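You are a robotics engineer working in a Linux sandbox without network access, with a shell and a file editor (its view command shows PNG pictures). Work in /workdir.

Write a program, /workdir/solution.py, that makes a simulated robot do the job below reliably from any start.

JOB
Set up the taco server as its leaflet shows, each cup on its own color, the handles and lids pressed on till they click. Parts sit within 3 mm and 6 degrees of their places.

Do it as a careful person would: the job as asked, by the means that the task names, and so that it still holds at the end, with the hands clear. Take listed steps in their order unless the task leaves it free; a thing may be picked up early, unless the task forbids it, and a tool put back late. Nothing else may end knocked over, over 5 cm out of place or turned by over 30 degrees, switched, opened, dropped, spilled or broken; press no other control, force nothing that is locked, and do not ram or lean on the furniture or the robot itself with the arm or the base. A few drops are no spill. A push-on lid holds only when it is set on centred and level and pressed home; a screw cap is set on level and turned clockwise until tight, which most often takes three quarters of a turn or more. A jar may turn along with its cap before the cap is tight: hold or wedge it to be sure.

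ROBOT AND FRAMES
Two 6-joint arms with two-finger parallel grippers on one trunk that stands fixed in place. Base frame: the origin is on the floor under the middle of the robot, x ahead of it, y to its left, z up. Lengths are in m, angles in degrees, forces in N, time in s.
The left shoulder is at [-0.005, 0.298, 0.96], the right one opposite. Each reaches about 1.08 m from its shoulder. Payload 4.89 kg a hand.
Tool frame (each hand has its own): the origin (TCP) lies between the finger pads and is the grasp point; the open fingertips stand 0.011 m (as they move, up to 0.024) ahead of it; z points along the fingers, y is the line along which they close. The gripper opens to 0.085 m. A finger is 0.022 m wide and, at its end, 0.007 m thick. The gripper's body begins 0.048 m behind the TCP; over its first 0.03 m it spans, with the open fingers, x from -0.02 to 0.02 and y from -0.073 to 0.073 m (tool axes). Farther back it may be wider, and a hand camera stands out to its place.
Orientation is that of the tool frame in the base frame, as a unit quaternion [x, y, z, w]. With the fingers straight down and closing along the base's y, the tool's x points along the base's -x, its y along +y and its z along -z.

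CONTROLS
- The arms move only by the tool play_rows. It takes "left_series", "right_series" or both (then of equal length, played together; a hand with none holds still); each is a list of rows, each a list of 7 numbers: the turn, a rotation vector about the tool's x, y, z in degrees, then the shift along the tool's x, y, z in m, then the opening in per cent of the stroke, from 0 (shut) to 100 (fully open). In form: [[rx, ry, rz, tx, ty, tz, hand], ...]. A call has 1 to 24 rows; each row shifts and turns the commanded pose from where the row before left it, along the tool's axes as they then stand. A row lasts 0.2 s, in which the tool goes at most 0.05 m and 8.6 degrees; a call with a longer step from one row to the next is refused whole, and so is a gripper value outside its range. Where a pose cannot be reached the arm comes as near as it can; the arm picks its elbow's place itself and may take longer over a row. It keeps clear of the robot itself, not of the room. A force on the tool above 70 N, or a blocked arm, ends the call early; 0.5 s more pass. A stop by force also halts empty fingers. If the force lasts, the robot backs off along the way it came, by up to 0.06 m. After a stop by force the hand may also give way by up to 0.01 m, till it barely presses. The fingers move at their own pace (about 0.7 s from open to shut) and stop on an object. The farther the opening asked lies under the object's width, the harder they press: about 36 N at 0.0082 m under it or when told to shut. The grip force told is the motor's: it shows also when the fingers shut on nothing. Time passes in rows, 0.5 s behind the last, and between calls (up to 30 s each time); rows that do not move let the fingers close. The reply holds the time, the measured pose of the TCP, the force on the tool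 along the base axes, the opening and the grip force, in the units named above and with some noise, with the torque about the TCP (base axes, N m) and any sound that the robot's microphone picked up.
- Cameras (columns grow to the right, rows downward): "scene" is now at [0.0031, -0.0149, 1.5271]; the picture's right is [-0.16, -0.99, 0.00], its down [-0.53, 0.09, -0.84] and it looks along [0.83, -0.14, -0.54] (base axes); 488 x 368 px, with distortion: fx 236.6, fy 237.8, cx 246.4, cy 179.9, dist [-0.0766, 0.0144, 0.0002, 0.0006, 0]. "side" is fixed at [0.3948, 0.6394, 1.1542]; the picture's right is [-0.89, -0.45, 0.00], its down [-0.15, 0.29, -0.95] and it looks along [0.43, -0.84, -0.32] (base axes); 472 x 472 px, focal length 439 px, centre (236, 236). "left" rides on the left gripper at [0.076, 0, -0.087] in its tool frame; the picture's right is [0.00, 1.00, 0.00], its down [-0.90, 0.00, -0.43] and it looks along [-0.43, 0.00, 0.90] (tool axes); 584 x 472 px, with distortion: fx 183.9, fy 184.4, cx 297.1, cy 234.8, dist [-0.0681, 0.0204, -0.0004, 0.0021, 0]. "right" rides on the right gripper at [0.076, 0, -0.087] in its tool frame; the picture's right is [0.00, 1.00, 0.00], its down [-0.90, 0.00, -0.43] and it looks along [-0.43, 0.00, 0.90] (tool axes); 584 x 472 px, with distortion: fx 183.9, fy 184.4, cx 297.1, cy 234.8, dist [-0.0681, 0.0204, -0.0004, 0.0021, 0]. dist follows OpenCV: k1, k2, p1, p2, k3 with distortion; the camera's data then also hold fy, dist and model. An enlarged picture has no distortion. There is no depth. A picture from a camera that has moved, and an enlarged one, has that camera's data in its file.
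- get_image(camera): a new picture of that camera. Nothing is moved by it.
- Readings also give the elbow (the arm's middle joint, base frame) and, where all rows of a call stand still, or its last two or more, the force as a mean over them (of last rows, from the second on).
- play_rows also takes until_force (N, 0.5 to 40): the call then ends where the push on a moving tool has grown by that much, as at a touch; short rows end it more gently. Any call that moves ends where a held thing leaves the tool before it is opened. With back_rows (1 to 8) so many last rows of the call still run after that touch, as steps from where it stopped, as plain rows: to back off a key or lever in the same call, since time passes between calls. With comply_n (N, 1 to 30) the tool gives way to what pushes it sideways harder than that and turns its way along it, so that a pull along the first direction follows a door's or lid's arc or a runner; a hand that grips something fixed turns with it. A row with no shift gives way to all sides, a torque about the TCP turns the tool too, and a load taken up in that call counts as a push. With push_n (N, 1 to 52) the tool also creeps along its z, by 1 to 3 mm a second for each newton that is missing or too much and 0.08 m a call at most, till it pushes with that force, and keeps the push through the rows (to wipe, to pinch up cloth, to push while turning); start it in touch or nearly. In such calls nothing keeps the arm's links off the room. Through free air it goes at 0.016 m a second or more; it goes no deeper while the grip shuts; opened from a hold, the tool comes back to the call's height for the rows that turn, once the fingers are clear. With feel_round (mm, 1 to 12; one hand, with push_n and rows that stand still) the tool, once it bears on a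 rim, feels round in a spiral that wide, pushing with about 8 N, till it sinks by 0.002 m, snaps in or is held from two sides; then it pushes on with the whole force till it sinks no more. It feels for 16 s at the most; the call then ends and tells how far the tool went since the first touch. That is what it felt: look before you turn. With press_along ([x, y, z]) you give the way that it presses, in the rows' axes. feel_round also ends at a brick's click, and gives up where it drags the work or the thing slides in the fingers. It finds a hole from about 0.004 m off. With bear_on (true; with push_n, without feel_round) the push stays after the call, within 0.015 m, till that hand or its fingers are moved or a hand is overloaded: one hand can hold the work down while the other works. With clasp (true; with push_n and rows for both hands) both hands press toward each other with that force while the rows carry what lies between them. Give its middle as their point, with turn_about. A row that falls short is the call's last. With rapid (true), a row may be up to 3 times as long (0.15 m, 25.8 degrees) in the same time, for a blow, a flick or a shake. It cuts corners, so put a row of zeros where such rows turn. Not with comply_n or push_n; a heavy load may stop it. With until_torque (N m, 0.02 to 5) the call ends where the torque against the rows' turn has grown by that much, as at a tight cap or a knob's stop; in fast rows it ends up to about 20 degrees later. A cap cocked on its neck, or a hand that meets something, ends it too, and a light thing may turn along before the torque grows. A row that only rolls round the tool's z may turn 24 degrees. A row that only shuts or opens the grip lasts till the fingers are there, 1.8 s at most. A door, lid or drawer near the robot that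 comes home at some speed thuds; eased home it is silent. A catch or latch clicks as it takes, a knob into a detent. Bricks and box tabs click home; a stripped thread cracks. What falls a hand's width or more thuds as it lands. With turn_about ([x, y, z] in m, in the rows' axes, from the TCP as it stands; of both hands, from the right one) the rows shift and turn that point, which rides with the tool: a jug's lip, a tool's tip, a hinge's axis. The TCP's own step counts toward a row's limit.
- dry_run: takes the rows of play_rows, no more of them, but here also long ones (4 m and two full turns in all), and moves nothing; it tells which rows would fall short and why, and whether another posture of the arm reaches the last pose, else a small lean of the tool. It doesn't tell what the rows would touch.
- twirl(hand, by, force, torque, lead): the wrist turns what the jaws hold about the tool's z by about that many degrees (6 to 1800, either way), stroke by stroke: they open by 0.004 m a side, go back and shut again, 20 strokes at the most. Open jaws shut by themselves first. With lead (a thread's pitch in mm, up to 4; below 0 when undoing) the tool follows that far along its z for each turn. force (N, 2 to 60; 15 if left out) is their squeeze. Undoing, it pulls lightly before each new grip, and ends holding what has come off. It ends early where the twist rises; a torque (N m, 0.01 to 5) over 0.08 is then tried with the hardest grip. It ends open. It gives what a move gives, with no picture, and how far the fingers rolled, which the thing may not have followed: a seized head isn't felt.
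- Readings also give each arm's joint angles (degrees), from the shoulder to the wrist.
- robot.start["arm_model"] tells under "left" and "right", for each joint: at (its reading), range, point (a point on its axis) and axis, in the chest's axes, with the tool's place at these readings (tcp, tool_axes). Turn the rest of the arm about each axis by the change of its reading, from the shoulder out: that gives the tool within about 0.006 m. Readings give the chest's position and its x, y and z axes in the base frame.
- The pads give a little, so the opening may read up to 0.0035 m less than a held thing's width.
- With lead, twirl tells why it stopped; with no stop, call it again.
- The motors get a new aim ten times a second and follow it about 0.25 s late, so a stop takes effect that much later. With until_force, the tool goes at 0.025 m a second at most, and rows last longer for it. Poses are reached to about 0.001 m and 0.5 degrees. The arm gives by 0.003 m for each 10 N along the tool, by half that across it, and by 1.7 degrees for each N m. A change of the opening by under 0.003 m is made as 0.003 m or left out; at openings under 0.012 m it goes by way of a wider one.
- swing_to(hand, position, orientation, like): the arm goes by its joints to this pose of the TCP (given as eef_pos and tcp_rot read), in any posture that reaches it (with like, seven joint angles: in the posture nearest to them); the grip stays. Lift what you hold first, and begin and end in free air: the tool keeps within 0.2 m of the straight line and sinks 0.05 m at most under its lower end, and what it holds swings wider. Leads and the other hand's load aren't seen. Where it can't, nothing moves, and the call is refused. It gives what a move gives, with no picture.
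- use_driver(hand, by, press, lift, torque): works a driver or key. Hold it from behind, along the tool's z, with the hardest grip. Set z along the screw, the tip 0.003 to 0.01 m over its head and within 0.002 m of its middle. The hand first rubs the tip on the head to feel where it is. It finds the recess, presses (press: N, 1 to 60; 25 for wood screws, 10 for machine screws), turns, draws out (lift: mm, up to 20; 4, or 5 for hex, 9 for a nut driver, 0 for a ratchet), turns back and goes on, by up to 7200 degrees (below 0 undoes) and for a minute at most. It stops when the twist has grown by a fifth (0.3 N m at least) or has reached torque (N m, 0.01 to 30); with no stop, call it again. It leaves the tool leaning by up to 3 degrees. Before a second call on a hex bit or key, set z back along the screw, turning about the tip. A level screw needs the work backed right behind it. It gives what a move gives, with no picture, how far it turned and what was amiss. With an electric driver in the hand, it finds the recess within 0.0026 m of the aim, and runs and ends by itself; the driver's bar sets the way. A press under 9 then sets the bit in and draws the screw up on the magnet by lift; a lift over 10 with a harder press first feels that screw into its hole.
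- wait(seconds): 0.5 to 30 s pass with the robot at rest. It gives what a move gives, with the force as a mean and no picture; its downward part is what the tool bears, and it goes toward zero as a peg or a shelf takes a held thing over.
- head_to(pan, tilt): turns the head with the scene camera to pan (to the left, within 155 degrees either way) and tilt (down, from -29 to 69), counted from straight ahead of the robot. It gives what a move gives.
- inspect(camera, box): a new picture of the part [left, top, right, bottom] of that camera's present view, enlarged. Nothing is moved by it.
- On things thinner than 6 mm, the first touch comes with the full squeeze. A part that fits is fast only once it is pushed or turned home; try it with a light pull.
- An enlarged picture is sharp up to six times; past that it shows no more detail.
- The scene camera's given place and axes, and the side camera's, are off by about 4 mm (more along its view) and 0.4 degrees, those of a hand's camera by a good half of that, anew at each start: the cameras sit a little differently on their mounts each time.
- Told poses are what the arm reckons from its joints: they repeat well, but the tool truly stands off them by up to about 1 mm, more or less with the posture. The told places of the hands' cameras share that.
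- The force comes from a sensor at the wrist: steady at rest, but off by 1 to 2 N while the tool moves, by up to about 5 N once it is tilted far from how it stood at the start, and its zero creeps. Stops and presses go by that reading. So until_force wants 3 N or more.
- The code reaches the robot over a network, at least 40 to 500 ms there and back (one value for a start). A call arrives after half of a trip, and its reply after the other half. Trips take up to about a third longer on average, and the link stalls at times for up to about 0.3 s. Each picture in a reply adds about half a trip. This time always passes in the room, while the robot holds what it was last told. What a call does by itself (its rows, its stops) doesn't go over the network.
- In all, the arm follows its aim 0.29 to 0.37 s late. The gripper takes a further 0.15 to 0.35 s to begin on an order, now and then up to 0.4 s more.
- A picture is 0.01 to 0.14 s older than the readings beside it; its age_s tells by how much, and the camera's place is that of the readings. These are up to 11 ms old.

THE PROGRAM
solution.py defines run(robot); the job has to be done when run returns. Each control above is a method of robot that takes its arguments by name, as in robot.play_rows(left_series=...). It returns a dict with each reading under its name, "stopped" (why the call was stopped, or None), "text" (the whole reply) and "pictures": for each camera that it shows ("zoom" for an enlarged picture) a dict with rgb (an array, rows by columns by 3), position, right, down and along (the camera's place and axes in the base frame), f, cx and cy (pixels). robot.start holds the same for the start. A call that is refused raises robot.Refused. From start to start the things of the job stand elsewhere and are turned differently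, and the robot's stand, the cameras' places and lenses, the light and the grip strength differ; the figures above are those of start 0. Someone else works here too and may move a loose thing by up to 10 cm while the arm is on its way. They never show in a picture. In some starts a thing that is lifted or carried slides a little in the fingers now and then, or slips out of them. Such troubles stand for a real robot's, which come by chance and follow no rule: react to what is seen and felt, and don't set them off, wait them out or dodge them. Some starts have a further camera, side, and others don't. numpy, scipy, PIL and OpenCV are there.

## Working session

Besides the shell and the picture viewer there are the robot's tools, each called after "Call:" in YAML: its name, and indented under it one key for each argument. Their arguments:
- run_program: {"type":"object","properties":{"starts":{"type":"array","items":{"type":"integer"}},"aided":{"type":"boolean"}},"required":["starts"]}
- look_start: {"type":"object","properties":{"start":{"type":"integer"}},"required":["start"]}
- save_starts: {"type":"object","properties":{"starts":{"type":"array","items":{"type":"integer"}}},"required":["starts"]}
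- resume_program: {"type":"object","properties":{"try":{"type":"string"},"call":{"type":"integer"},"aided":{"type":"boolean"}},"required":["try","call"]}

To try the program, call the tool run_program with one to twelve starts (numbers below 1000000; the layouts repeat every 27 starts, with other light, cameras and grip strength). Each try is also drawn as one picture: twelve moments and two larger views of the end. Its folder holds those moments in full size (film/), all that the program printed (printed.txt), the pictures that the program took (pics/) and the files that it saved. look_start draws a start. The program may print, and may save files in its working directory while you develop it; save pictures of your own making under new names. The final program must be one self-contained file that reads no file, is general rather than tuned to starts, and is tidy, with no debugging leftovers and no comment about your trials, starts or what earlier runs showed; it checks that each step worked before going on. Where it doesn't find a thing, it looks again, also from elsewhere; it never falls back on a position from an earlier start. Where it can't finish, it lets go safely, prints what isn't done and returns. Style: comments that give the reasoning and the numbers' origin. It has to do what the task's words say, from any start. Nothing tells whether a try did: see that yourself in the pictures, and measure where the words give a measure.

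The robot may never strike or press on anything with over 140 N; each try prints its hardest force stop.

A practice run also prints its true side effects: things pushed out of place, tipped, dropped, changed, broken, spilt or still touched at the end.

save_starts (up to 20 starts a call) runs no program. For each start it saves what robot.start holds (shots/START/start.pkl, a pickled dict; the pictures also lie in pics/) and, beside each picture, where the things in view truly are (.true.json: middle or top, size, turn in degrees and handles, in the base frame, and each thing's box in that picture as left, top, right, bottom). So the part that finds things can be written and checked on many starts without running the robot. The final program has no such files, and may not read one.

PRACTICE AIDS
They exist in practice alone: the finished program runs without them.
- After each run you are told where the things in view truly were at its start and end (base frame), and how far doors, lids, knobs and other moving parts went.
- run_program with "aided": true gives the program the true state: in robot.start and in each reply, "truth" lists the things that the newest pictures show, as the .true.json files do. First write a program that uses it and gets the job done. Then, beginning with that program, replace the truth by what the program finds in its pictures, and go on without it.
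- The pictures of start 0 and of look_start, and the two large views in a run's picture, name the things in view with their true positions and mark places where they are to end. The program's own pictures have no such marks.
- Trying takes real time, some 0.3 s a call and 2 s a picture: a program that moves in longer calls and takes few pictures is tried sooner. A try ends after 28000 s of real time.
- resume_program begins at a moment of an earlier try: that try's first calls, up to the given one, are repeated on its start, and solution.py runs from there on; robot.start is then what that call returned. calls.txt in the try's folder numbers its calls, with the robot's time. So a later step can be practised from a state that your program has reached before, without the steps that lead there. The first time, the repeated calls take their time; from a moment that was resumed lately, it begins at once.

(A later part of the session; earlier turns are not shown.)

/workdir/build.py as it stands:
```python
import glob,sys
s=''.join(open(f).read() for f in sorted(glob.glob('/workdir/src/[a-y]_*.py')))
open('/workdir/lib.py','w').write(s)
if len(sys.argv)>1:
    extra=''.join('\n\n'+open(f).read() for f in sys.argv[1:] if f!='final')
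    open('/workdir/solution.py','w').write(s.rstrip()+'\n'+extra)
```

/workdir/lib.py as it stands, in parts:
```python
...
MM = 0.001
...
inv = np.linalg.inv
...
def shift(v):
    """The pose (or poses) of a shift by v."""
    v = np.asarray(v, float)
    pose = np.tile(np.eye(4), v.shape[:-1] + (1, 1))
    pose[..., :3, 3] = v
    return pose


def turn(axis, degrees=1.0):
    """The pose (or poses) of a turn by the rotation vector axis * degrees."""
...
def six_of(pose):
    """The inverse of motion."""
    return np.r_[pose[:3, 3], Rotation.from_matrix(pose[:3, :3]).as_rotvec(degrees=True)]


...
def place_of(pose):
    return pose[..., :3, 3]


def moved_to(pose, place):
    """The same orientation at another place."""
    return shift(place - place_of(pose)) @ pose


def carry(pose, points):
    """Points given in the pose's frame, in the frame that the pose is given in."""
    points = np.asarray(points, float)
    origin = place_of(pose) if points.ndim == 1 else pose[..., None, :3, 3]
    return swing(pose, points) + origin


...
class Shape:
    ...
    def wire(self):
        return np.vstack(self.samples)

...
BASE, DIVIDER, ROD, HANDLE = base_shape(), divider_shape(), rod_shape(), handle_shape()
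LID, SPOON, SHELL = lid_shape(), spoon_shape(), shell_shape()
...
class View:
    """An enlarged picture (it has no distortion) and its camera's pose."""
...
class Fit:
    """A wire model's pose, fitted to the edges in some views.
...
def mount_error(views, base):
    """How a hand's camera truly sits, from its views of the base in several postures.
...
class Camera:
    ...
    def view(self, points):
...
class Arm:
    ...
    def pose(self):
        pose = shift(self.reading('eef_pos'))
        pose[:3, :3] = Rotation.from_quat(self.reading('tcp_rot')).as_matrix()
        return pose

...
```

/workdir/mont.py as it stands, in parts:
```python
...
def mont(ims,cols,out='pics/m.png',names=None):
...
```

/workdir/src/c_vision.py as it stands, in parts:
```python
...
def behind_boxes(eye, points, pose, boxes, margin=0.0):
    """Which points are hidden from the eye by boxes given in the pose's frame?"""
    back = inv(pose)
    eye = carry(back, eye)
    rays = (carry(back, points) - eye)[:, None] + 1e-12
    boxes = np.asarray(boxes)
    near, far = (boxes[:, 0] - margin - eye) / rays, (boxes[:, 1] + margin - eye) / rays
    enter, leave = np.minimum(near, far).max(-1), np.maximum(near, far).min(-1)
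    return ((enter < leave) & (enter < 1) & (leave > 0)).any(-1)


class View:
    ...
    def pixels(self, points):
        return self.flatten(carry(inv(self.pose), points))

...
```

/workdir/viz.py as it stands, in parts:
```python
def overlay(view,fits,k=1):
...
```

```bash
cd /workdir && cat src/f_room.py; cat dev_collect.py; cat viz.py mont.py lay.py
```

```text
# --------------------------------------------------------------------------
# The table, what stands on it, and ways through it
# --------------------------------------------------------------------------

CELL = 4 * MM


def skin(shape):
    """Points on a part's surface, each with a radius, for keeping clear of it."""
    points = [np.c_[shape.wire[:, :3], np.abs(shape.wire[:, 12])]]
    for low, high in shape.solids:
        top = lattice(*[np.linspace(a, b, int((b - a) / (6 * MM)) + 2)
                        for a, b in zip(low[:2], high[:2])], high[2:])
        if shape.round_about == 2:
            top = top[norm(top[:, :2]) <= high[0]]
        points.append(np.c_[top, np.zeros(len(top))])
    return np.vstack(points)


def gap_to(cloud, pose, boxes, enough):
    """The least distance from boxes at a pose to the cloud, or enough if it is more."""
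    local = carry(inv(pose), cloud[:, :3])
    reach = enough + cloud[:, 3:]
    near = ((local > boxes[:, 0].min(0) - reach) & (local < boxes[:, 1].max(0) + reach)).all(1)
    if not near.any():
        return enough
    beyond = np.maximum(boxes[:, 0] - local[near, None], local[near, None] - boxes[:, 1])
    distance = norm(np.maximum(beyond, 0)) + np.minimum(beyond.max(-1), 0)
    return min(enough, (distance.min(1) - cloud[near, 3]).min())


def corners_of(boxes):
    return np.vstack([lattice(*box.T) for box in boxes])


class Part:
    """One part of the kit and where it was last seen."""

    def __init__(self, shape, pose):
        self.shape, self.pose = shape, pose
        self.skin = skin(shape)
        self.seat = None  # its place in the base's frame, once it sits there

    @property
    def middle(self):
        return carry(self.pose, self.shape.middle)

    def cloud(self, pose=None):
        return np.c_[carry(self.pose if pose is None else pose, self.skin[:, :3]), self.skin[:, 3]]

    def surround(self, margin):
        """The corners of a box round the part, for aiming a camera."""
        return carry(self.pose, corners_of([self.shape.bounds + [[-margin], [margin]]]))


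class Room:
    """The table top as a grid of cells, the parts on it, and the walls along its far edges."""

    GRID_X, GRID_Y = np.arange(0.3, 1.5, CELL), np.arange(-1.2, 0.9, CELL)
    LEAFLET_SLOPE, LEAFLET_HEIGHT = 2.4, 0.3  # they lean back by about 25 degrees
    # Unknown things are at least as high as the parts' holders, and mostly lower than this.
    CLUTTER_LOW, CLUTTER_HIGH = 17 * MM, 45 * MM

    def __init__(self, rig, height):
        self.rig, self.height = rig, height
        self.parts = []
        self.walls = []  # (a point on it, its normal into the room)
        self.leaflets = self.clutter = np.zeros((0, 4))
        self.top = self.bare = np.zeros((len(self.GRID_X), len(self.GRID_Y)), bool)

    @property
    def cells(self):
        return lattice(self.GRID_X, self.GRID_Y, [self.height]).reshape(*self.top.shape, 3)

    def sample(self, view):
        """Which cells a view shows, and at which of its pixels."""
        local = carry(inv(view.pose), self.cells)
        pixels = view.flatten(local)
        return view.shows(pixels) & (local[..., 2] > 0), view.index(pixels)

    def find_edges(self, view):
        """Outline the table. Its back and its right end are taken for walls."""
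        shown, index = self.sample(view)
        table = ndimage.binary_opening(shown & view.colours['table'][index], iterations=4)
        labels, _ = ndimage.label(table)
        sizes = np.bincount(labels[table])
        table &= sizes[labels] > 0.1 * sizes.max()
        corners = cv2.boxPoints(cv2.minAreaRect(self.cells[table][:, :2].astype(np.float32)))
        corners = np.c_[corners, np.zeros(4)]
        sides = [((a + b) / 2, unit(corners.mean(0) - (a + b) / 2))
                 for a, b in zip(corners, np.roll(corners, 1, 0))]
        self.top = np.all([(self.cells - point) @ normal > 0 for point, normal in sides], 0)
        self.walls = [max(sides, key=lambda side: side[1] @ way) for way in (Y, -X)]

    def find_clutter(self, views):
        """Map all that is neither bare table nor a known part."""
        bare, covered, pale = np.zeros((3, *self.top.shape), bool)
        for view in views:
            shown, index = self.sample(view)
            shown &= self.top
            bare |= shown & view.colours['table'][index]
            known = np.zeros(view.clear.shape, np.uint8)
            for part in self.parts:
                for box in part.shape.solids:
                    corners = carry(part.pose, corners_of([box + [[-5 * MM], [5 * MM]]]))
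                    pixels = view.pixels(corners).clip(-1e4, 1e4)
                    cv2.fillConvexPoly(known, cv2.convexHull(pixels.astype(np.int32)), 1)
            shown &= known[index] == 0
            covered |= shown
            pale |= shown & ~view.colours['wood'][index]
        # Stray bluish pixels on white paper are no table.
        self.bare = ndimage.binary_opening(bare, iterations=2)
        self.bare |= bare & ndimage.binary_dilation(self.bare, iterations=4)
        covered &= ~self.bare
        # A leaflet is a wide sheet that hides the table right to its back edge.
        sheets = ndimage.binary_opening(ndimage.binary_fill_holes(covered & pale), np.ones((3, 3)))
        sheets = ndimage.binary_opening(
            ndimage.binary_closing(sheets, np.ones((1, 15))) & ~self.bare, np.ones((25, 12)))
        depth = np.cumsum(sheets, 0) * CELL
        sheets &= depth < 0.2
        points = self.cells[sheets]
        points[:, 2] += np.minimum(self.LEAFLET_SLOPE * depth[sheets], self.LEAFLET_HEIGHT)
        self.leaflets = np.c_[points, np.zeros(len(points))]
        inland = ndimage.binary_erosion(self.top, iterations=3)
        points = self.cells[ndimage.binary_opening(covered & ~bare & inland & (depth == 0))]
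        self.clutter = np.c_[points, np.zeros(len(points))]

    def obstacles(self, but=None, clutter=CLUTTER_HIGH):
        return np.vstack([self.leaflets, self.clutter + (0, 0, clutter, 0),
                          *[part.cloud() for part in self.parts if part is not but]])

    def screens(self, but=None):
        return [(part.pose, part.shape.solids) for part in self.parts if part is not but]

    def allows(self, arm, poses, mind_other=False):
        """Which tool poses does the arm reach without coming near a wall (or the other arm)?"""
        allowed = arm.posture(poses)[2]
        centres, radii = arm.spheres(poses)
        hand = carry(poses, corners_of(hand_boxes(STROKE)[:6]))
        for point, normal in self.walls:
            allowed = allowed & ((centres - point) @ normal > radii + 0.02).all(-1)
            allowed = allowed & ((hand - point) @ normal > 0.004).all(-1)
        if mind_other:
            other = self.rig.other(arm)
            theirs = np.vstack([other.spheres(other.pose)[0], place_of(other.pose)])
            ours = np.concatenate([centres, hand], -2)
            allowed = allowed & (norm(ours[..., None, :] - theirs) > 0.13).all((-1, -2))
        return allowed

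    def clearance(self, pose, opening, cloud, enough, load=None):
        """The gap round the hand (and its load: a shape and its pose in the hand), up to enough."""
        bodies = [(pose, hand_boxes(opening))]
        if load:
            bodies.append((pose @ load[1], np.array(load[0].solids)))
        return min(min(gap_to(cloud, *body, enough),
                       carry(body[0], corners_of(body[1]))[:, 2].min() - self.height)
                   for body in bodies)

    def raised(self, arm, pose, height):
        """The pose lifted to that height, and drawn toward the shoulder if it has to be."""
        pose = shift(Z * max(0.0, height - pose[2, 3])) @ pose
        inward = unit((arm.root - place_of(pose)) * (1, 1, 0))
        poses = shift(np.arange(0, 0.1, 0.005)[:, None] * inward) @ pose
        return poses[np.argmax(self.allows(arm, poses))]

    def route(self, arm, goal, cloud, load=None):
        """The lowest way to the goal that passes everything by 2 cm: up, across and down."""
        start, room = arm.pose, 0.02
        opening = max(arm.width, arm.opening)
        needed = [min(self.clearance(end, opening, cloud, room, load) - 2 * MM, 0.01)
                  for end in (start, goal)]
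        # Halfway out from the shoulder the hand can take any orientation.
        roomy = arm.root + (0.6, -0.4 * arm.root[1], 0)
        for height in max(start[2, 3], goal[2, 3]) + np.arange(0, 0.25, 0.02):
            up, over = self.raised(arm, start, height), self.raised(arm, goal, height)
            middle = np.r_[roomy[:2], height]
            for stops, long_way in itertools.product(
                    ([up, over], [moved_to(up, middle), moved_to(over, middle)]), (False, True)):
                legs = [(start, up, needed[0]), (up, stops[0], room), (*stops, room),
                        (stops[1], over, room), (over, goal, needed[1])]
                legs = [(between(a, b, long_way=long_way and i == 2), gap)
                        for i, (a, b, gap) in enumerate(legs) if not np.allclose(a, b, atol=1e-5)]
                path = np.concatenate([start[None]] + [poses for poses, _ in legs])
                # The first rows may still be leaving a tight spot.
                if (self.allows(arm, path[2:], mind_other=True).all()
                        and np.abs(np.diff(arm.posture(path)[1])).max(initial=0) < 90
                        and all(self.clearance(pose, opening, cloud, gap, load) >= gap
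                                for poses, gap in legs[::-1] for pose in poses)):
                    return path[1:]
        raise Setback(f'the {arm.side} arm finds no clear way')

    def lookout(self, arm, point, distance, toward=-Z, spins=(0, 45, -45, 90, -90)):
        """A tool pose from which the hand's camera sees a point, as nearly along toward as can be."""
        out = unit((point - arm.root) * (1, 1, 0))
        spin, lean, sway, off_axis = lattice(spins, range(0, 50, 10), (0, 15, -15, 30, -30),
                                             (-15, -5, 5, 15)).T
        poses = (turn(np.cross(out, Z), lean) @ turn(out, sway) @ turn_onto(-Z, toward)
                 @ turn(Z, spin) @ DOWN)
        # The fingers come into the picture 30 degrees off the tool's axis.
        sight = np.einsum('nij,nj->ni', poses[:, :3, :3], swing(turn(-Y, off_axis), Z))
        poses = moved_to(poses, point - distance * sight - swing(poses, place_of(arm.camera.mount)))
        cost = (angle_between(sight, toward) + 0.1 * np.abs(spin - spins[0])
                + 0.2 * (lean + np.abs(sway)) + 0.5 * np.abs(off_axis - 5))
        cost[~self.allows(arm, poses)] = np.inf
        cloud = self.obstacles()
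        for i in np.argsort(cost):
            if np.isfinite(cost[i]) and self.clearance(poses[i], STROKE, cloud, 0.02) >= 0.02:
                return poses[i]
        raise Setback(f'the {arm.side} camera finds no place to look from')


import pickle
def run(robot):
    rig=Rig(robot); R,L=rig.arms
    truth=robot.start['truth']; tb=[t for t in truth if 'base' in t['name']][0]
    B=shift(np.array(tb['centre'])+[0,0,0.01])@turn(Z,tb['yaw'])
    out={'truth':truth,'model':robot.start['arm_model']}
    def keep(name,v):
        out[name]=dict(rgb=v.rgb.astype(np.uint8),f=v.f,cx=v.centre[0]+.5,cy=v.centre[1]+.5,pose=v.pose,screens=v.screens,q=R.reading('joint angles'))
        return v
    L.move(shift([0.45,0.5,1.05])@DOWN,0.04)
    R.move(shift([0.42,-0.5,1.0])@DOWN,0.04)
    keep('wide0',rig.head.view(lattice((0.5,1.4),(-1.1,0.5),[0.74])))
    rig.face(place_of(B)+[0.05,0,0])
    room=Room(rig,0.74); room.parts.append(Part(BASE,B))
    room.find_edges(keep('wide',rig.head.view(lattice((0.5,1.4),(-1.1,0.5),[0.74]))))
    print([(p.round(3),n.round(3)) for p,n in room.walls])
    keep('sbase',rig.head.view(room.parts[0].surround(0.02)))
    y0=room.walls[0][0][1]; y1=B[1,3]+0.55
    ys=np.linspace(y0,y1,5); 
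    for i in range(4):
        for j,xs in enumerate([(0.58,0.9),(0.85,1.17)]):
            keep(f's{i}{j}',rig.head.view(lattice(xs,(ys[i]-0.02,ys[i+1]+0.02),[0.74,0.8])))
    def go(T):
        s=R.follow(room.route(R,T,room.obstacles()),settle=2)
        e=six_of(inv(T)@R.pose)
        if s or norm(e[:3])>0.003: print('OFF',s,e)
    for k,(spin,tilt,d) in enumerate([(0,(0,0),.22),(90,(0,0),.22),(150,(15,0),.24),(0,(0,-25),.22),(-90,(0,0),.22),(-150,(-15,0),.24),(0,(25,0),.22),(0,(-20,0),.22)]):
        go(room.lookout(R,place_of(B),d,swing(turn(np.r_[tilt,0]),-Z),(spin,)))
        keep(f'c{k}',R.camera.view(room.parts[0].surround(0.01)))
    for i in range(4):
        for j in ((0,1) if i%2==0 else (1,0)):
            c=np.array([(0.73,0.99)[j],(ys[i]+ys[i+1])/2,0.74])
            go(room.lookout(R,c,0.33))
            keep(f'h{i}{j}',R.camera.view(c+lattice((-.16,.16),(-.18,.18),[0.03])))
    pickle.dump(out,open('views.pkl','wb'))
def overlay(view,fits,k=1):
    im=cv2.resize(view.rgb.astype(np.uint8),None,fx=k,fy=k,interpolation=cv2.INTER_CUBIC)
    for fit in fits:
        for tr,h in zip(fit.traces,fit.hits):
            if tr.view is view:
                for p,q in zip((view.pixels(carry(fit.pose,tr.points))+0.5)*k-0.5,h):
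                    cv2.circle(im,(int(p[0]*16),int(p[1]*16)),16,(0,255,0) if q>0.5 else (255,0,255),-1,cv2.LINE_AA,4)
    return im
import sys,pickle,numpy as np,cv2
from PIL import Image
def mont(ims,cols,out='pics/m.png',names=None):
    H=max(i.shape[0] for i in ims);W=max(i.shape[1] for i in ims)
    rows=-(-len(ims)//cols); M=np.zeros((rows*H,cols*W,3),np.uint8)
    for k,i in enumerate(ims):
        if i.ndim==2: i=np.dstack([i]*3)
        i=np.ascontiguousarray(i.astype(np.uint8)).copy()
        if names: cv2.putText(i,str(names[k]),(4,14),0,0.5,(255,255,0),1)
        M[k//cols*H:k//cols*H+i.shape[0],k%cols*W:k%cols*W+i.shape[1]]=i
    Image.fromarray(M).save(out)
if __name__=='__main__':
    P=pickle.load(open(sys.argv[1]+'/pics.pkl','rb'))
    n=sys.argv[3:] or list(P)
    mont([P[k]['rgb'] for k in n],int(sys.argv[2]),names=n)
import json,glob,pickle,sys
for s in range(20):
    T={}
    for f in glob.glob(f'shots/{s}/pics/*.true.json'):
        for t in json.load(open(f))['things']:
            T[(t['name'],tuple(t['centre']))]=t
    st=pickle.load(open(f'shots/{s}/start.pkl','rb'))
    print('==',s,list(st['pictures']),st['left_eef_pos'],st['right_eef_pos'],st['chest position'],st['head pan, tilt'],[ (p['rgb'].shape[:2],p['f']) for p in st['pictures'].values()])
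    last=None
    for k,t in sorted(T.items()):
        if t['name']!=last: print('\n  ',t['name'],end=' ')
        last=t['name']
        print(t['centre'],int(t['yaw']),t['tilt'] or '',end='; ')
    print()
```

View /workdir/start0/pics/000_scene.png

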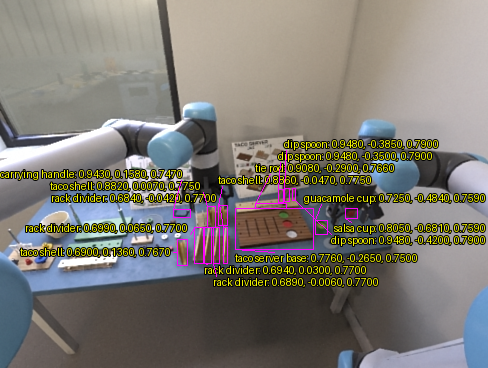

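Call:
run_program:
  starts: [0]
  aided: true

```text
start 0: the program ran to its end; ended at 76 s after 49 calls; force stops 0; side effects: none; picture: runs/010_start0/film.png
truly, at the start (base frame, m): taco server base middle [0.776, -0.265, 0.75], turned -91.0 degrees; rack divider middle [0.699, 0.065, 0.77], turned -98.0 degrees; rack divider middle [0.694, 0.03, 0.77], turned -98.0 degrees; rack divider middle [0.689, -0.006, 0.77], turned -98.0 degrees; rack divider middle [0.684, -0.042, 0.77], turned -98.0 degrees; taco shell middle [0.69, 0.136, 0.767], turned 100.0 degrees; taco shell middle [0.882, 0.007, 0.775], turned -86.0 degrees; taco shell middle [0.886, -0.047, 0.775], turned -86.0 degrees; tie rod middle [0.908, -0.29, 0.766], turned -180.0 degrees; guacamole cup middle [0.725, -0.484, 0.759], turned 88.0 degrees; dip spoon middle [0.948, -0.35, 0.79], turned -90.0 degrees; salsa cup middle [0.805, -0.681, 0.759], turned 119.0 degrees; dip spoon middle [0.948, -0.385, 0.79], turned -90.0 degrees; sour cream cup middle [0.82, -0.586, 0.759], turned 76.0 degrees; dip spoon middle [0.948, -0.42, 0.79], turned -90.0 degrees; carrying handle middle [0.943, 0.158, 0.747], turned 166.0 degrees
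truly, at the end (base frame, m): taco server base middle [0.776, -0.265, 0.75], turned -91.0 degrees; rack divider middle [0.699, 0.065, 0.77], turned -98.0 degrees; rack divider middle [0.694, 0.03, 0.77], turned -98.0 degrees; rack divider middle [0.689, -0.006, 0.77], turned -98.0 degrees; rack divider middle [0.684, -0.042, 0.77], turned -98.0 degrees; taco shell middle [0.69, 0.136, 0.767], turned 100.0 degrees; taco shell middle [0.882, 0.007, 0.775], turned -86.0 degrees; taco shell middle [0.886, -0.047, 0.775], turned -86.0 degrees; tie rod middle [0.908, -0.29, 0.766], turned -180.0 degrees; guacamole cup middle [0.725, -0.484, 0.759], turned 88.0 degrees; dip spoon middle [0.948, -0.35, 0.79], turned -90.0 degrees; salsa cup middle [0.805, -0.681, 0.759], turned 119.0 degrees; dip spoon middle [0.948, -0.385, 0.79], turned -90.0 degrees; sour cream cup middle [0.82, -0.586, 0.759], turned 76.0 degrees; dip spoon middle [0.948, -0.42, 0.79], turned -90.0 degrees; carrying handle middle [0.943, 0.158, 0.747], turned 166.0 degrees
[(array([ 0.942, -0.768,  0.   ]), array([0., 1., 0.])), (array([ 1.304, -0.024,  0.   ]), array([-1.,  0.,  0.]))]
```

```bash
cd /workdir && ls runs/010_start0 && cat > data.py <<'E'
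import pickle,glob
exec(open('/workdir/lib.py').read()); exec(open('/workdir/viz.py').read())
from mont import mont
def load(run):
    D=pickle.load(open(run+'/views.pkl','rb'))
    V={k:View(d,d['pose'],d['screens']) for k,d in D.items() if isinstance(d,dict) and 'rgb' in d}
    return V,D['truth'],D
E
python3 -c "
from data import *
V,T,D=load('runs/010_start0')
print({k:(v.rgb.shape,round(v.f)) for k,v in V.items()})
n=[k for k in V if k[0]=='h']
mont([V[k].rgb for k in n],3,names=n)
n=[k for k in V if k[0] in 'sw']
mont([V[k].rgb for k in n],3,names=n,out='pics/m2.png')
for t in T: print(t)
"
```

```text
calls.txt
film
film.png
pics
printed.txt
solution.py
views.pkl
{'wide0': ((372, 488, 3), 269), 'wide': ((372, 488, 3), 291), 'sbase': ((372, 488, 3), 1276), 's00': ((372, 488, 3), 1246), 's01': ((372, 488, 3), 1398), 's10': ((372, 488, 3), 1272), 's11': ((372, 488, 3), 1415), 's20': ((372, 488, 3), 1166), 's21': ((372, 488, 3), 1407), 's30': ((372, 488, 3), 1037), 's31': ((372, 488, 3), 1349), 'c0': ((475, 584, 3), 250), 'c1': ((475, 584, 3), 283), 'c2': ((475, 584, 3), 306), 'c3': ((475, 584, 3), 181), 'c4': ((475, 584, 3), 282), 'c5': ((475, 584, 3), 303), 'c6': ((475, 584, 3), 241), 'c7': ((475, 584, 3), 240), 'h00': ((475, 584, 3), 284), 'h01': ((475, 584, 3), 300), 'h11': ((475, 584, 3), 291), 'h10': ((475, 584, 3), 344), 'h20': ((475, 584, 3), 345), 'h21': ((475, 584, 3), 299), 'h31': ((475, 584, 3), 268), 'h30': ((475, 584, 3), 250)}
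{'name': 'taco server base', 'centre': [0.776, -0.265, 0.75], 'size': [0.324, 0.2, 0.02], 'yaw': -91.0, 'tilt': 0, 'foot_top_z': [0.74, 0.76]}
{'name': 'rack divider', 'centre': [0.699, 0.065, 0.77], 'size': [0.006, 0.156, 0.052], 'yaw': -98.0, 'tilt': 0, 'foot_top_z': [0.744, 0.796]}
{'name': 'rack divider', 'centre': [0.694, 0.03, 0.77], 'size': [0.006, 0.156, 0.052], 'yaw': -98.0, 'tilt': 0, 'foot_top_z': [0.744, 0.796]}
{'name': 'rack divider', 'centre': [0.689, -0.006, 0.77], 'size': [0.006, 0.156, 0.052], 'yaw': -98.0, 'tilt': 0, 'foot_top_z': [0.744, 0.796]}
{'name': 'rack divider', 'centre': [0.684, -0.042, 0.77], 'size': [0.006, 0.156, 0.052], 'yaw': -98.0, 'tilt': 0, 'foot_top_z': [0.744, 0.796]}
{'name': 'taco shell', 'centre': [0.69, 0.136, 0.767], 'size': [0.035, 0.122, 0.055], 'yaw': 100.0, 'tilt': 0, 'foot_top_z': [0.74, 0.795]}
{'name': 'taco shell', 'centre': [0.882, 0.007, 0.775], 'size': [0.035, 0.122, 0.055], 'yaw': -86.0, 'tilt': 0, 'foot_top_z': [0.748, 0.803]}
{'name': 'taco shell', 'centre': [0.886, -0.047, 0.775], 'size': [0.035, 0.122, 0.055], 'yaw': -86.0, 'tilt': 0, 'foot_top_z': [0.748, 0.803]}
{'name': 'tie rod', 'centre': [0.908, -0.29, 0.766], 'size': [0.016, 0.016, 0.162], 'yaw': -180.0, 'tilt': 90, 'foot_top_z': [0.758, 0.774]}
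{'name': 'guacamole cup', 'centre': [0.725, -0.484, 0.759], 'size': [0.054, 0.054, 0.038], 'yaw': 88.0, 'tilt': 0, 'foot_top_z': [0.74, 0.778]}
{'name': 'dip spoon', 'centre': [0.948, -0.35, 0.79], 'size': [0.022, 0.008, 0.093], 'yaw': -90.0, 'tilt': 0, 'foot_top_z': [0.743, 0.836]}
{'name': 'salsa cup', 'centre': [0.805, -0.681, 0.759], 'size': [0.054, 0.054, 0.038], 'yaw': 119.0, 'tilt': 0, 'foot_top_z': [0.74, 0.778]}
{'name': 'dip spoon', 'centre': [0.948, -0.385, 0.79], 'size': [0.022, 0.008, 0.093], 'yaw': -90.0, 'tilt': 0, 'foot_top_z': [0.743, 0.836]}
{'name': 'sour cream cup', 'centre': [0.82, -0.586, 0.759], 'size': [0.054, 0.054, 0.038], 'yaw': 76.0, 'tilt': 0, 'foot_top_z': [0.74, 0.778]}
{'name': 'dip spoon', 'centre': [0.948, -0.42, 0.79], 'size': [0.022, 0.008, 0.093], 'yaw': -90.0, 'tilt': 0, 'foot_top_z': [0.743, 0.836]}
{'name': 'carrying handle', 'centre': [0.943, 0.158, 0.747], 'size': [0.015, 0.079, 0.051], 'yaw': 166.0, 'tilt': 95, 'foot_top_z': [0.737, 0.756]}
```

View /workdir/pics/m.png

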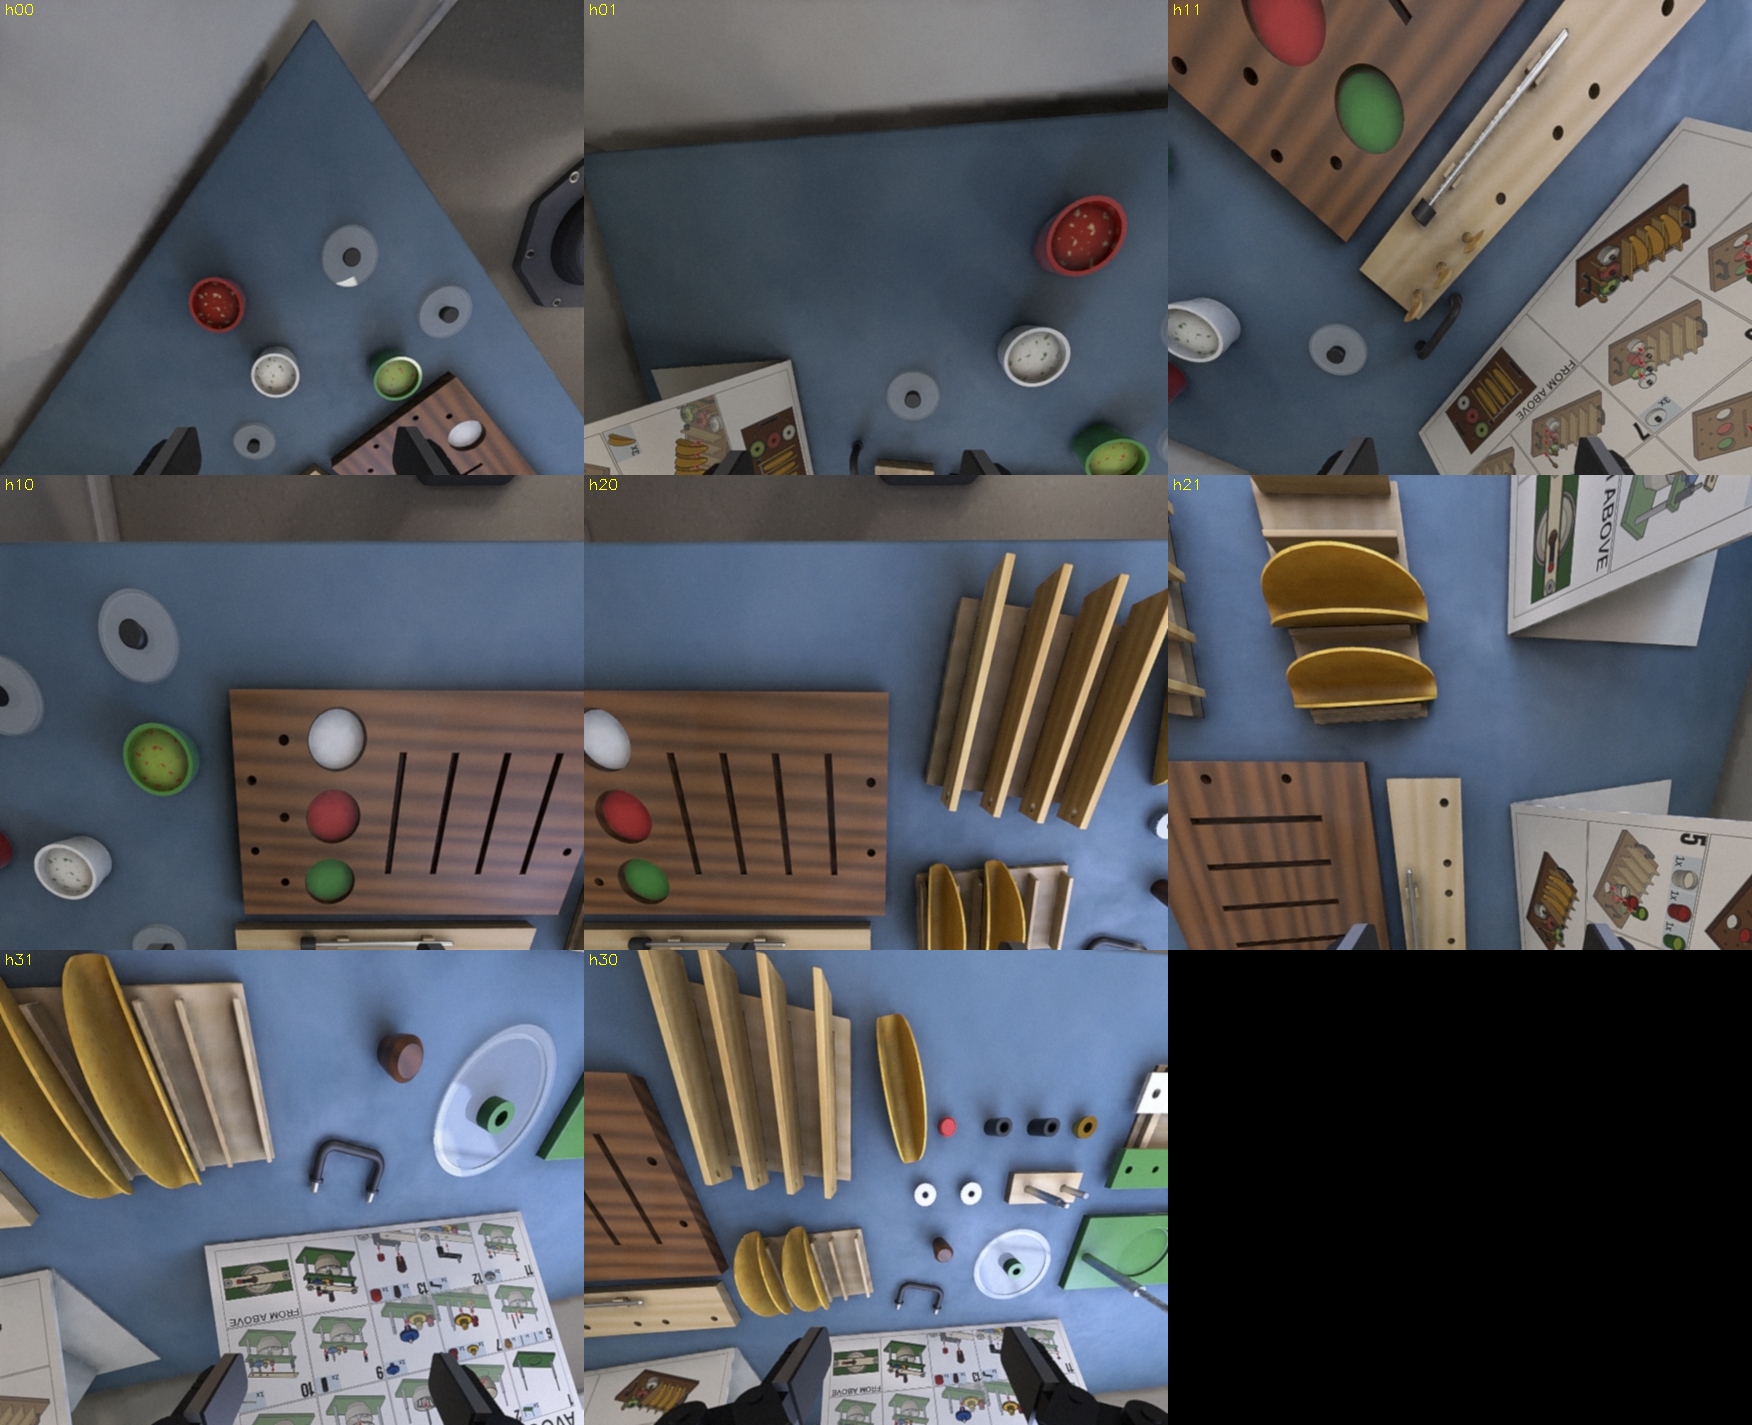

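View /workdir/pics/m2.png

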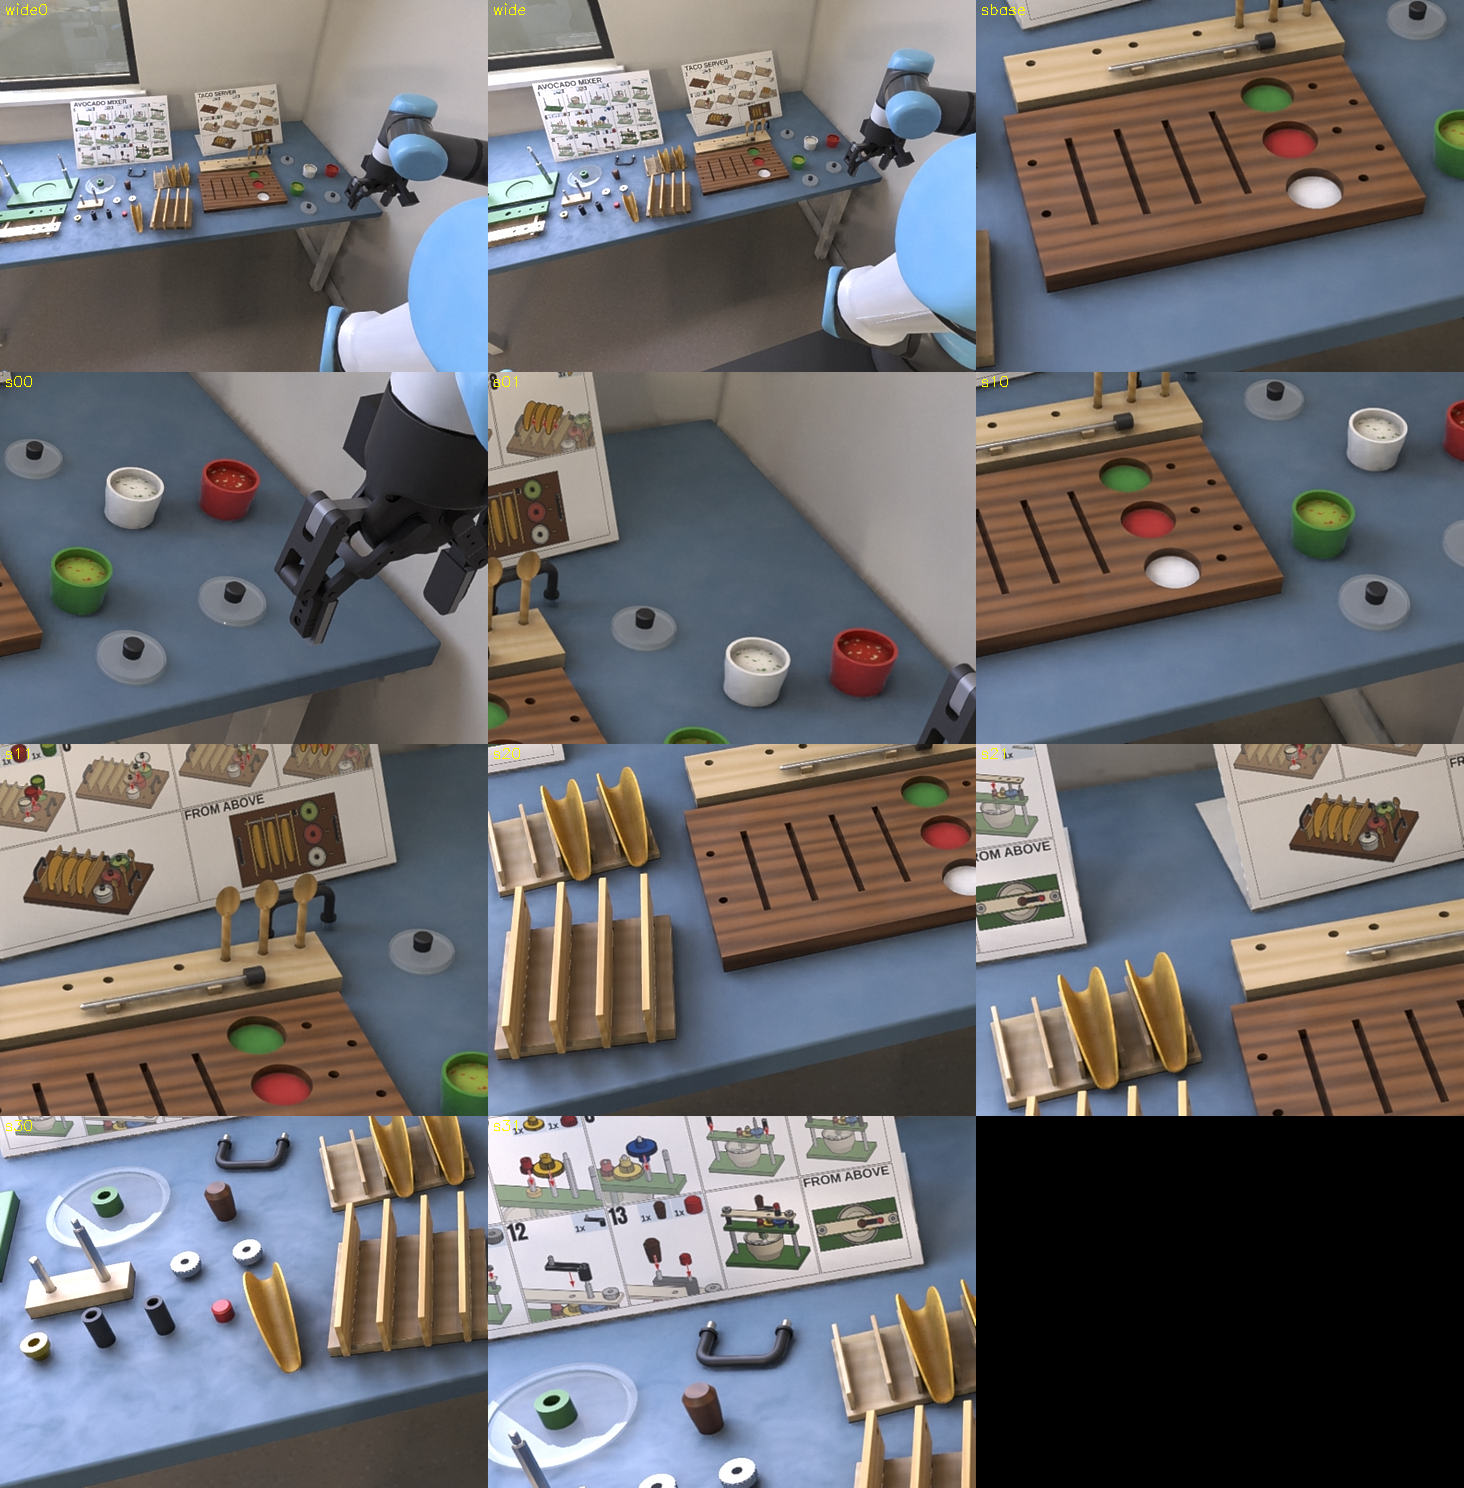

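```bash
cd /workdir && cat > t3.py <<'E'
from data import *
import sys
np.set_printoptions(precision=2,suppress=True,linewidth=200)
for run in sys.argv[1:]:
    V,T,D=load(run)
    tb=T[0]; B=shift(np.array(tb['centre'])+[0,0,0.01])@turn(Z,tb['yaw'])
    for ks in [range(8),(0,1,2,3),(0,4,5,6),(0,1,4,3),(0,2,5,3),(1,4,3,6)]:
        e,b=mount_error([V[f'c{k}'] for k in ks],B)
        d=six_of(inv(shift(place_of(B)))@b@inv(turn(Z,tb['yaw'])))
        print(list(ks),'mount',six_of(e)*[1e3,1e3,1e3,1,1,1],'base',d*[1e3,1e3,1e3,1,1,1])
    e,b=mount_error([V[f'c{k}'] for k in range(8)],B)
    for k in range(8):
        v=V[f'c{k}']; v.pose=v.pose@e
        f=Fit(BASE,b,[v],[.01]*3+[2]*3)
        d=six_of(inv(shift(place_of(b)))@f.pose@inv(moved_to(b,np.zeros(3))))
        print(k,round(f.score,2),f.seen,d*[1e3,1e3,1e3,1,1,1],D[f'c{k}']['q'])
E
python3 t3.py runs/010_start0
```

```text
[0, 1, 2, 3, 4, 5, 6, 7] mount [-1.23  0.51 -2.42  0.02  0.07  0.08] base [-0.98  0.29  0.61 -0.   -0.    0.61]
[0, 1, 2, 3] mount [-1.38  0.57 -2.58  0.    0.11  0.04] base [-0.96  0.27  0.78 -0.   -0.    0.66]
[0, 4, 5, 6] mount [-1.11  0.68 -2.62  0.05  0.07  0.09] base [-0.96  0.31  0.98 -0.   -0.    0.6 ]
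[0, 1, 4, 3] mount [-1.46  0.54 -2.56  0.01  0.13  0.03] base [-1.05  0.25  0.82 -0.   -0.    0.66]
[0, 2, 5, 3] mount [-1.07  0.63 -2.33  0.06  0.07  0.04] base [-0.95  0.26  0.53 -0.   -0.    0.65]
[1, 4, 3, 6] mount [-1.31  0.29 -2.34 -0.01  0.04  0.12] base [-1.    0.28  0.57 -0.   -0.    0.55]
0 0.9 264 [-0.01 -0.12  0.13 -0.04 -0.08 -0.  ] [1.4, 45.6, 0.0, 62.6, 108.3, 90.0, 1.3]
1 0.82 221 [-0.31  0.08  0.09 -0.17 -0.07  0.01] [6.1, 40.2, 0.0, 72.5, 112.8, 89.9, -83.4]
2 0.83 257 [ 0.18  0.07 -0.13 -0.08 -0.01  0.  ] [-4.6, 30.0, 0.0, 87.0, 115.6, 75.0, -154.7]
3 0.0 0 [ 0.  0.  0.  0. -0. -0.] [1.9, 30.8, 0.0, 97.7, 153.3, 90.8, 1.4]
4 0.0 0 [ 0.  0.  0.  0. -0. -0.] [-2.8, 36.7, 0.0, 78.6, 115.4, 90.1, 87.0]
5 0.93 257 [-0.15  0.05 -0.09 -0.03  0.01  0.01] [8.1, 33.9, 0.0, 80.4, 112.1, 104.6, 158.3]
6 0.0 0 [ 0.  0.  0.  0. -0. -0.] [-10.3, 45.1, 0.0, 68.1, 108.4, 65.5, -11.3]
7 0.94 264 [ 0.01 -0.05 -0.24  0.06 -0.    0.01] [10.5, 51.7, 0.0, 53.6, 101.5, 109.3, 11.5]
```

```bash
cd /workdir && python3 - <<'E'
import re
p='src/c_vision.py'; s=open(p).read()
s=s.replace("return ((enter < leave) & (enter < 1) & (leave > 0)).any(-1)","return ((0 < enter) & (enter < np.minimum(leave, 1))).any(-1)")
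open(p,'w').write(s)
E
python3 build.py && cat >> data.py <<'E'
def truth_pose(t,shape):
    return shift(np.array(t['centre']))@turn(Z,t['yaw'])@shift(-shape.middle)
def calibrated(run):
    V,T,D=load(run)
    tb=[t for t in T if 'base' in t['name']][0]; B=truth_pose(tb,BASE)
    e,b=mount_error([V[k] for k in V if k[0]=='c'],B)
    for k in V:
        if k[0] in 'ch': V[k].pose=V[k].pose@e
    v=V['sbase']
    f=Fit(BASE,b,[v],[.004,.004,.008,.4,.4,.4],axes=v.pose,reach=8*MM)
    W=b@inv(f.pose)
    for k in V:
        if k[0] in 'sw': V[k].pose=W@V[k].pose
    return V,T,b
def crop(view,fit,k=3,m=15):
    im=overlay(view,[fit] if not isinstance(fit,list) else fit,k)
    fit=fit if not isinstance(fit,list) else fit[0]
    p=view.pixels(carry(fit.pose,fit.shape.wire[:,:3])); lo=np.maximum(p.min(0)-m,0).astype(int)*k; hi=(p.max(0)+m).astype(int)*k
    return im[lo[1]:hi[1],lo[0]:hi[0]]
np.set_printoptions(precision=2,suppress=True,linewidth=200)
E
cat > t4.py <<'E'
from data import *
V,T,b=calibrated('runs/010_start0')
t=[t for t in T if 'shell' in t['name']]
ims=[]
for tt,ks in [(t[0],['h30','s30']),(t[1],['h21','h31','s21','h30'])]:
    P=truth_pose(tt,SHELL)
    f=Fit(SHELL,P,[V[k] for k in ks],[.003,.003,1e-5,.01,.01,3])
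    print(f.score,(place_of(f.pose)-place_of(P))*1e3)
    ims+=[crop(V[k],f,3 if k!='h31' else 2) for k in ks]
mont(ims,3)
E
python3 t4.py
```

```text
0.5786290165285974 [-0.74  0.71  0.  ]
0.4579726817633772 [-0.07  0.39  0.  ]
```

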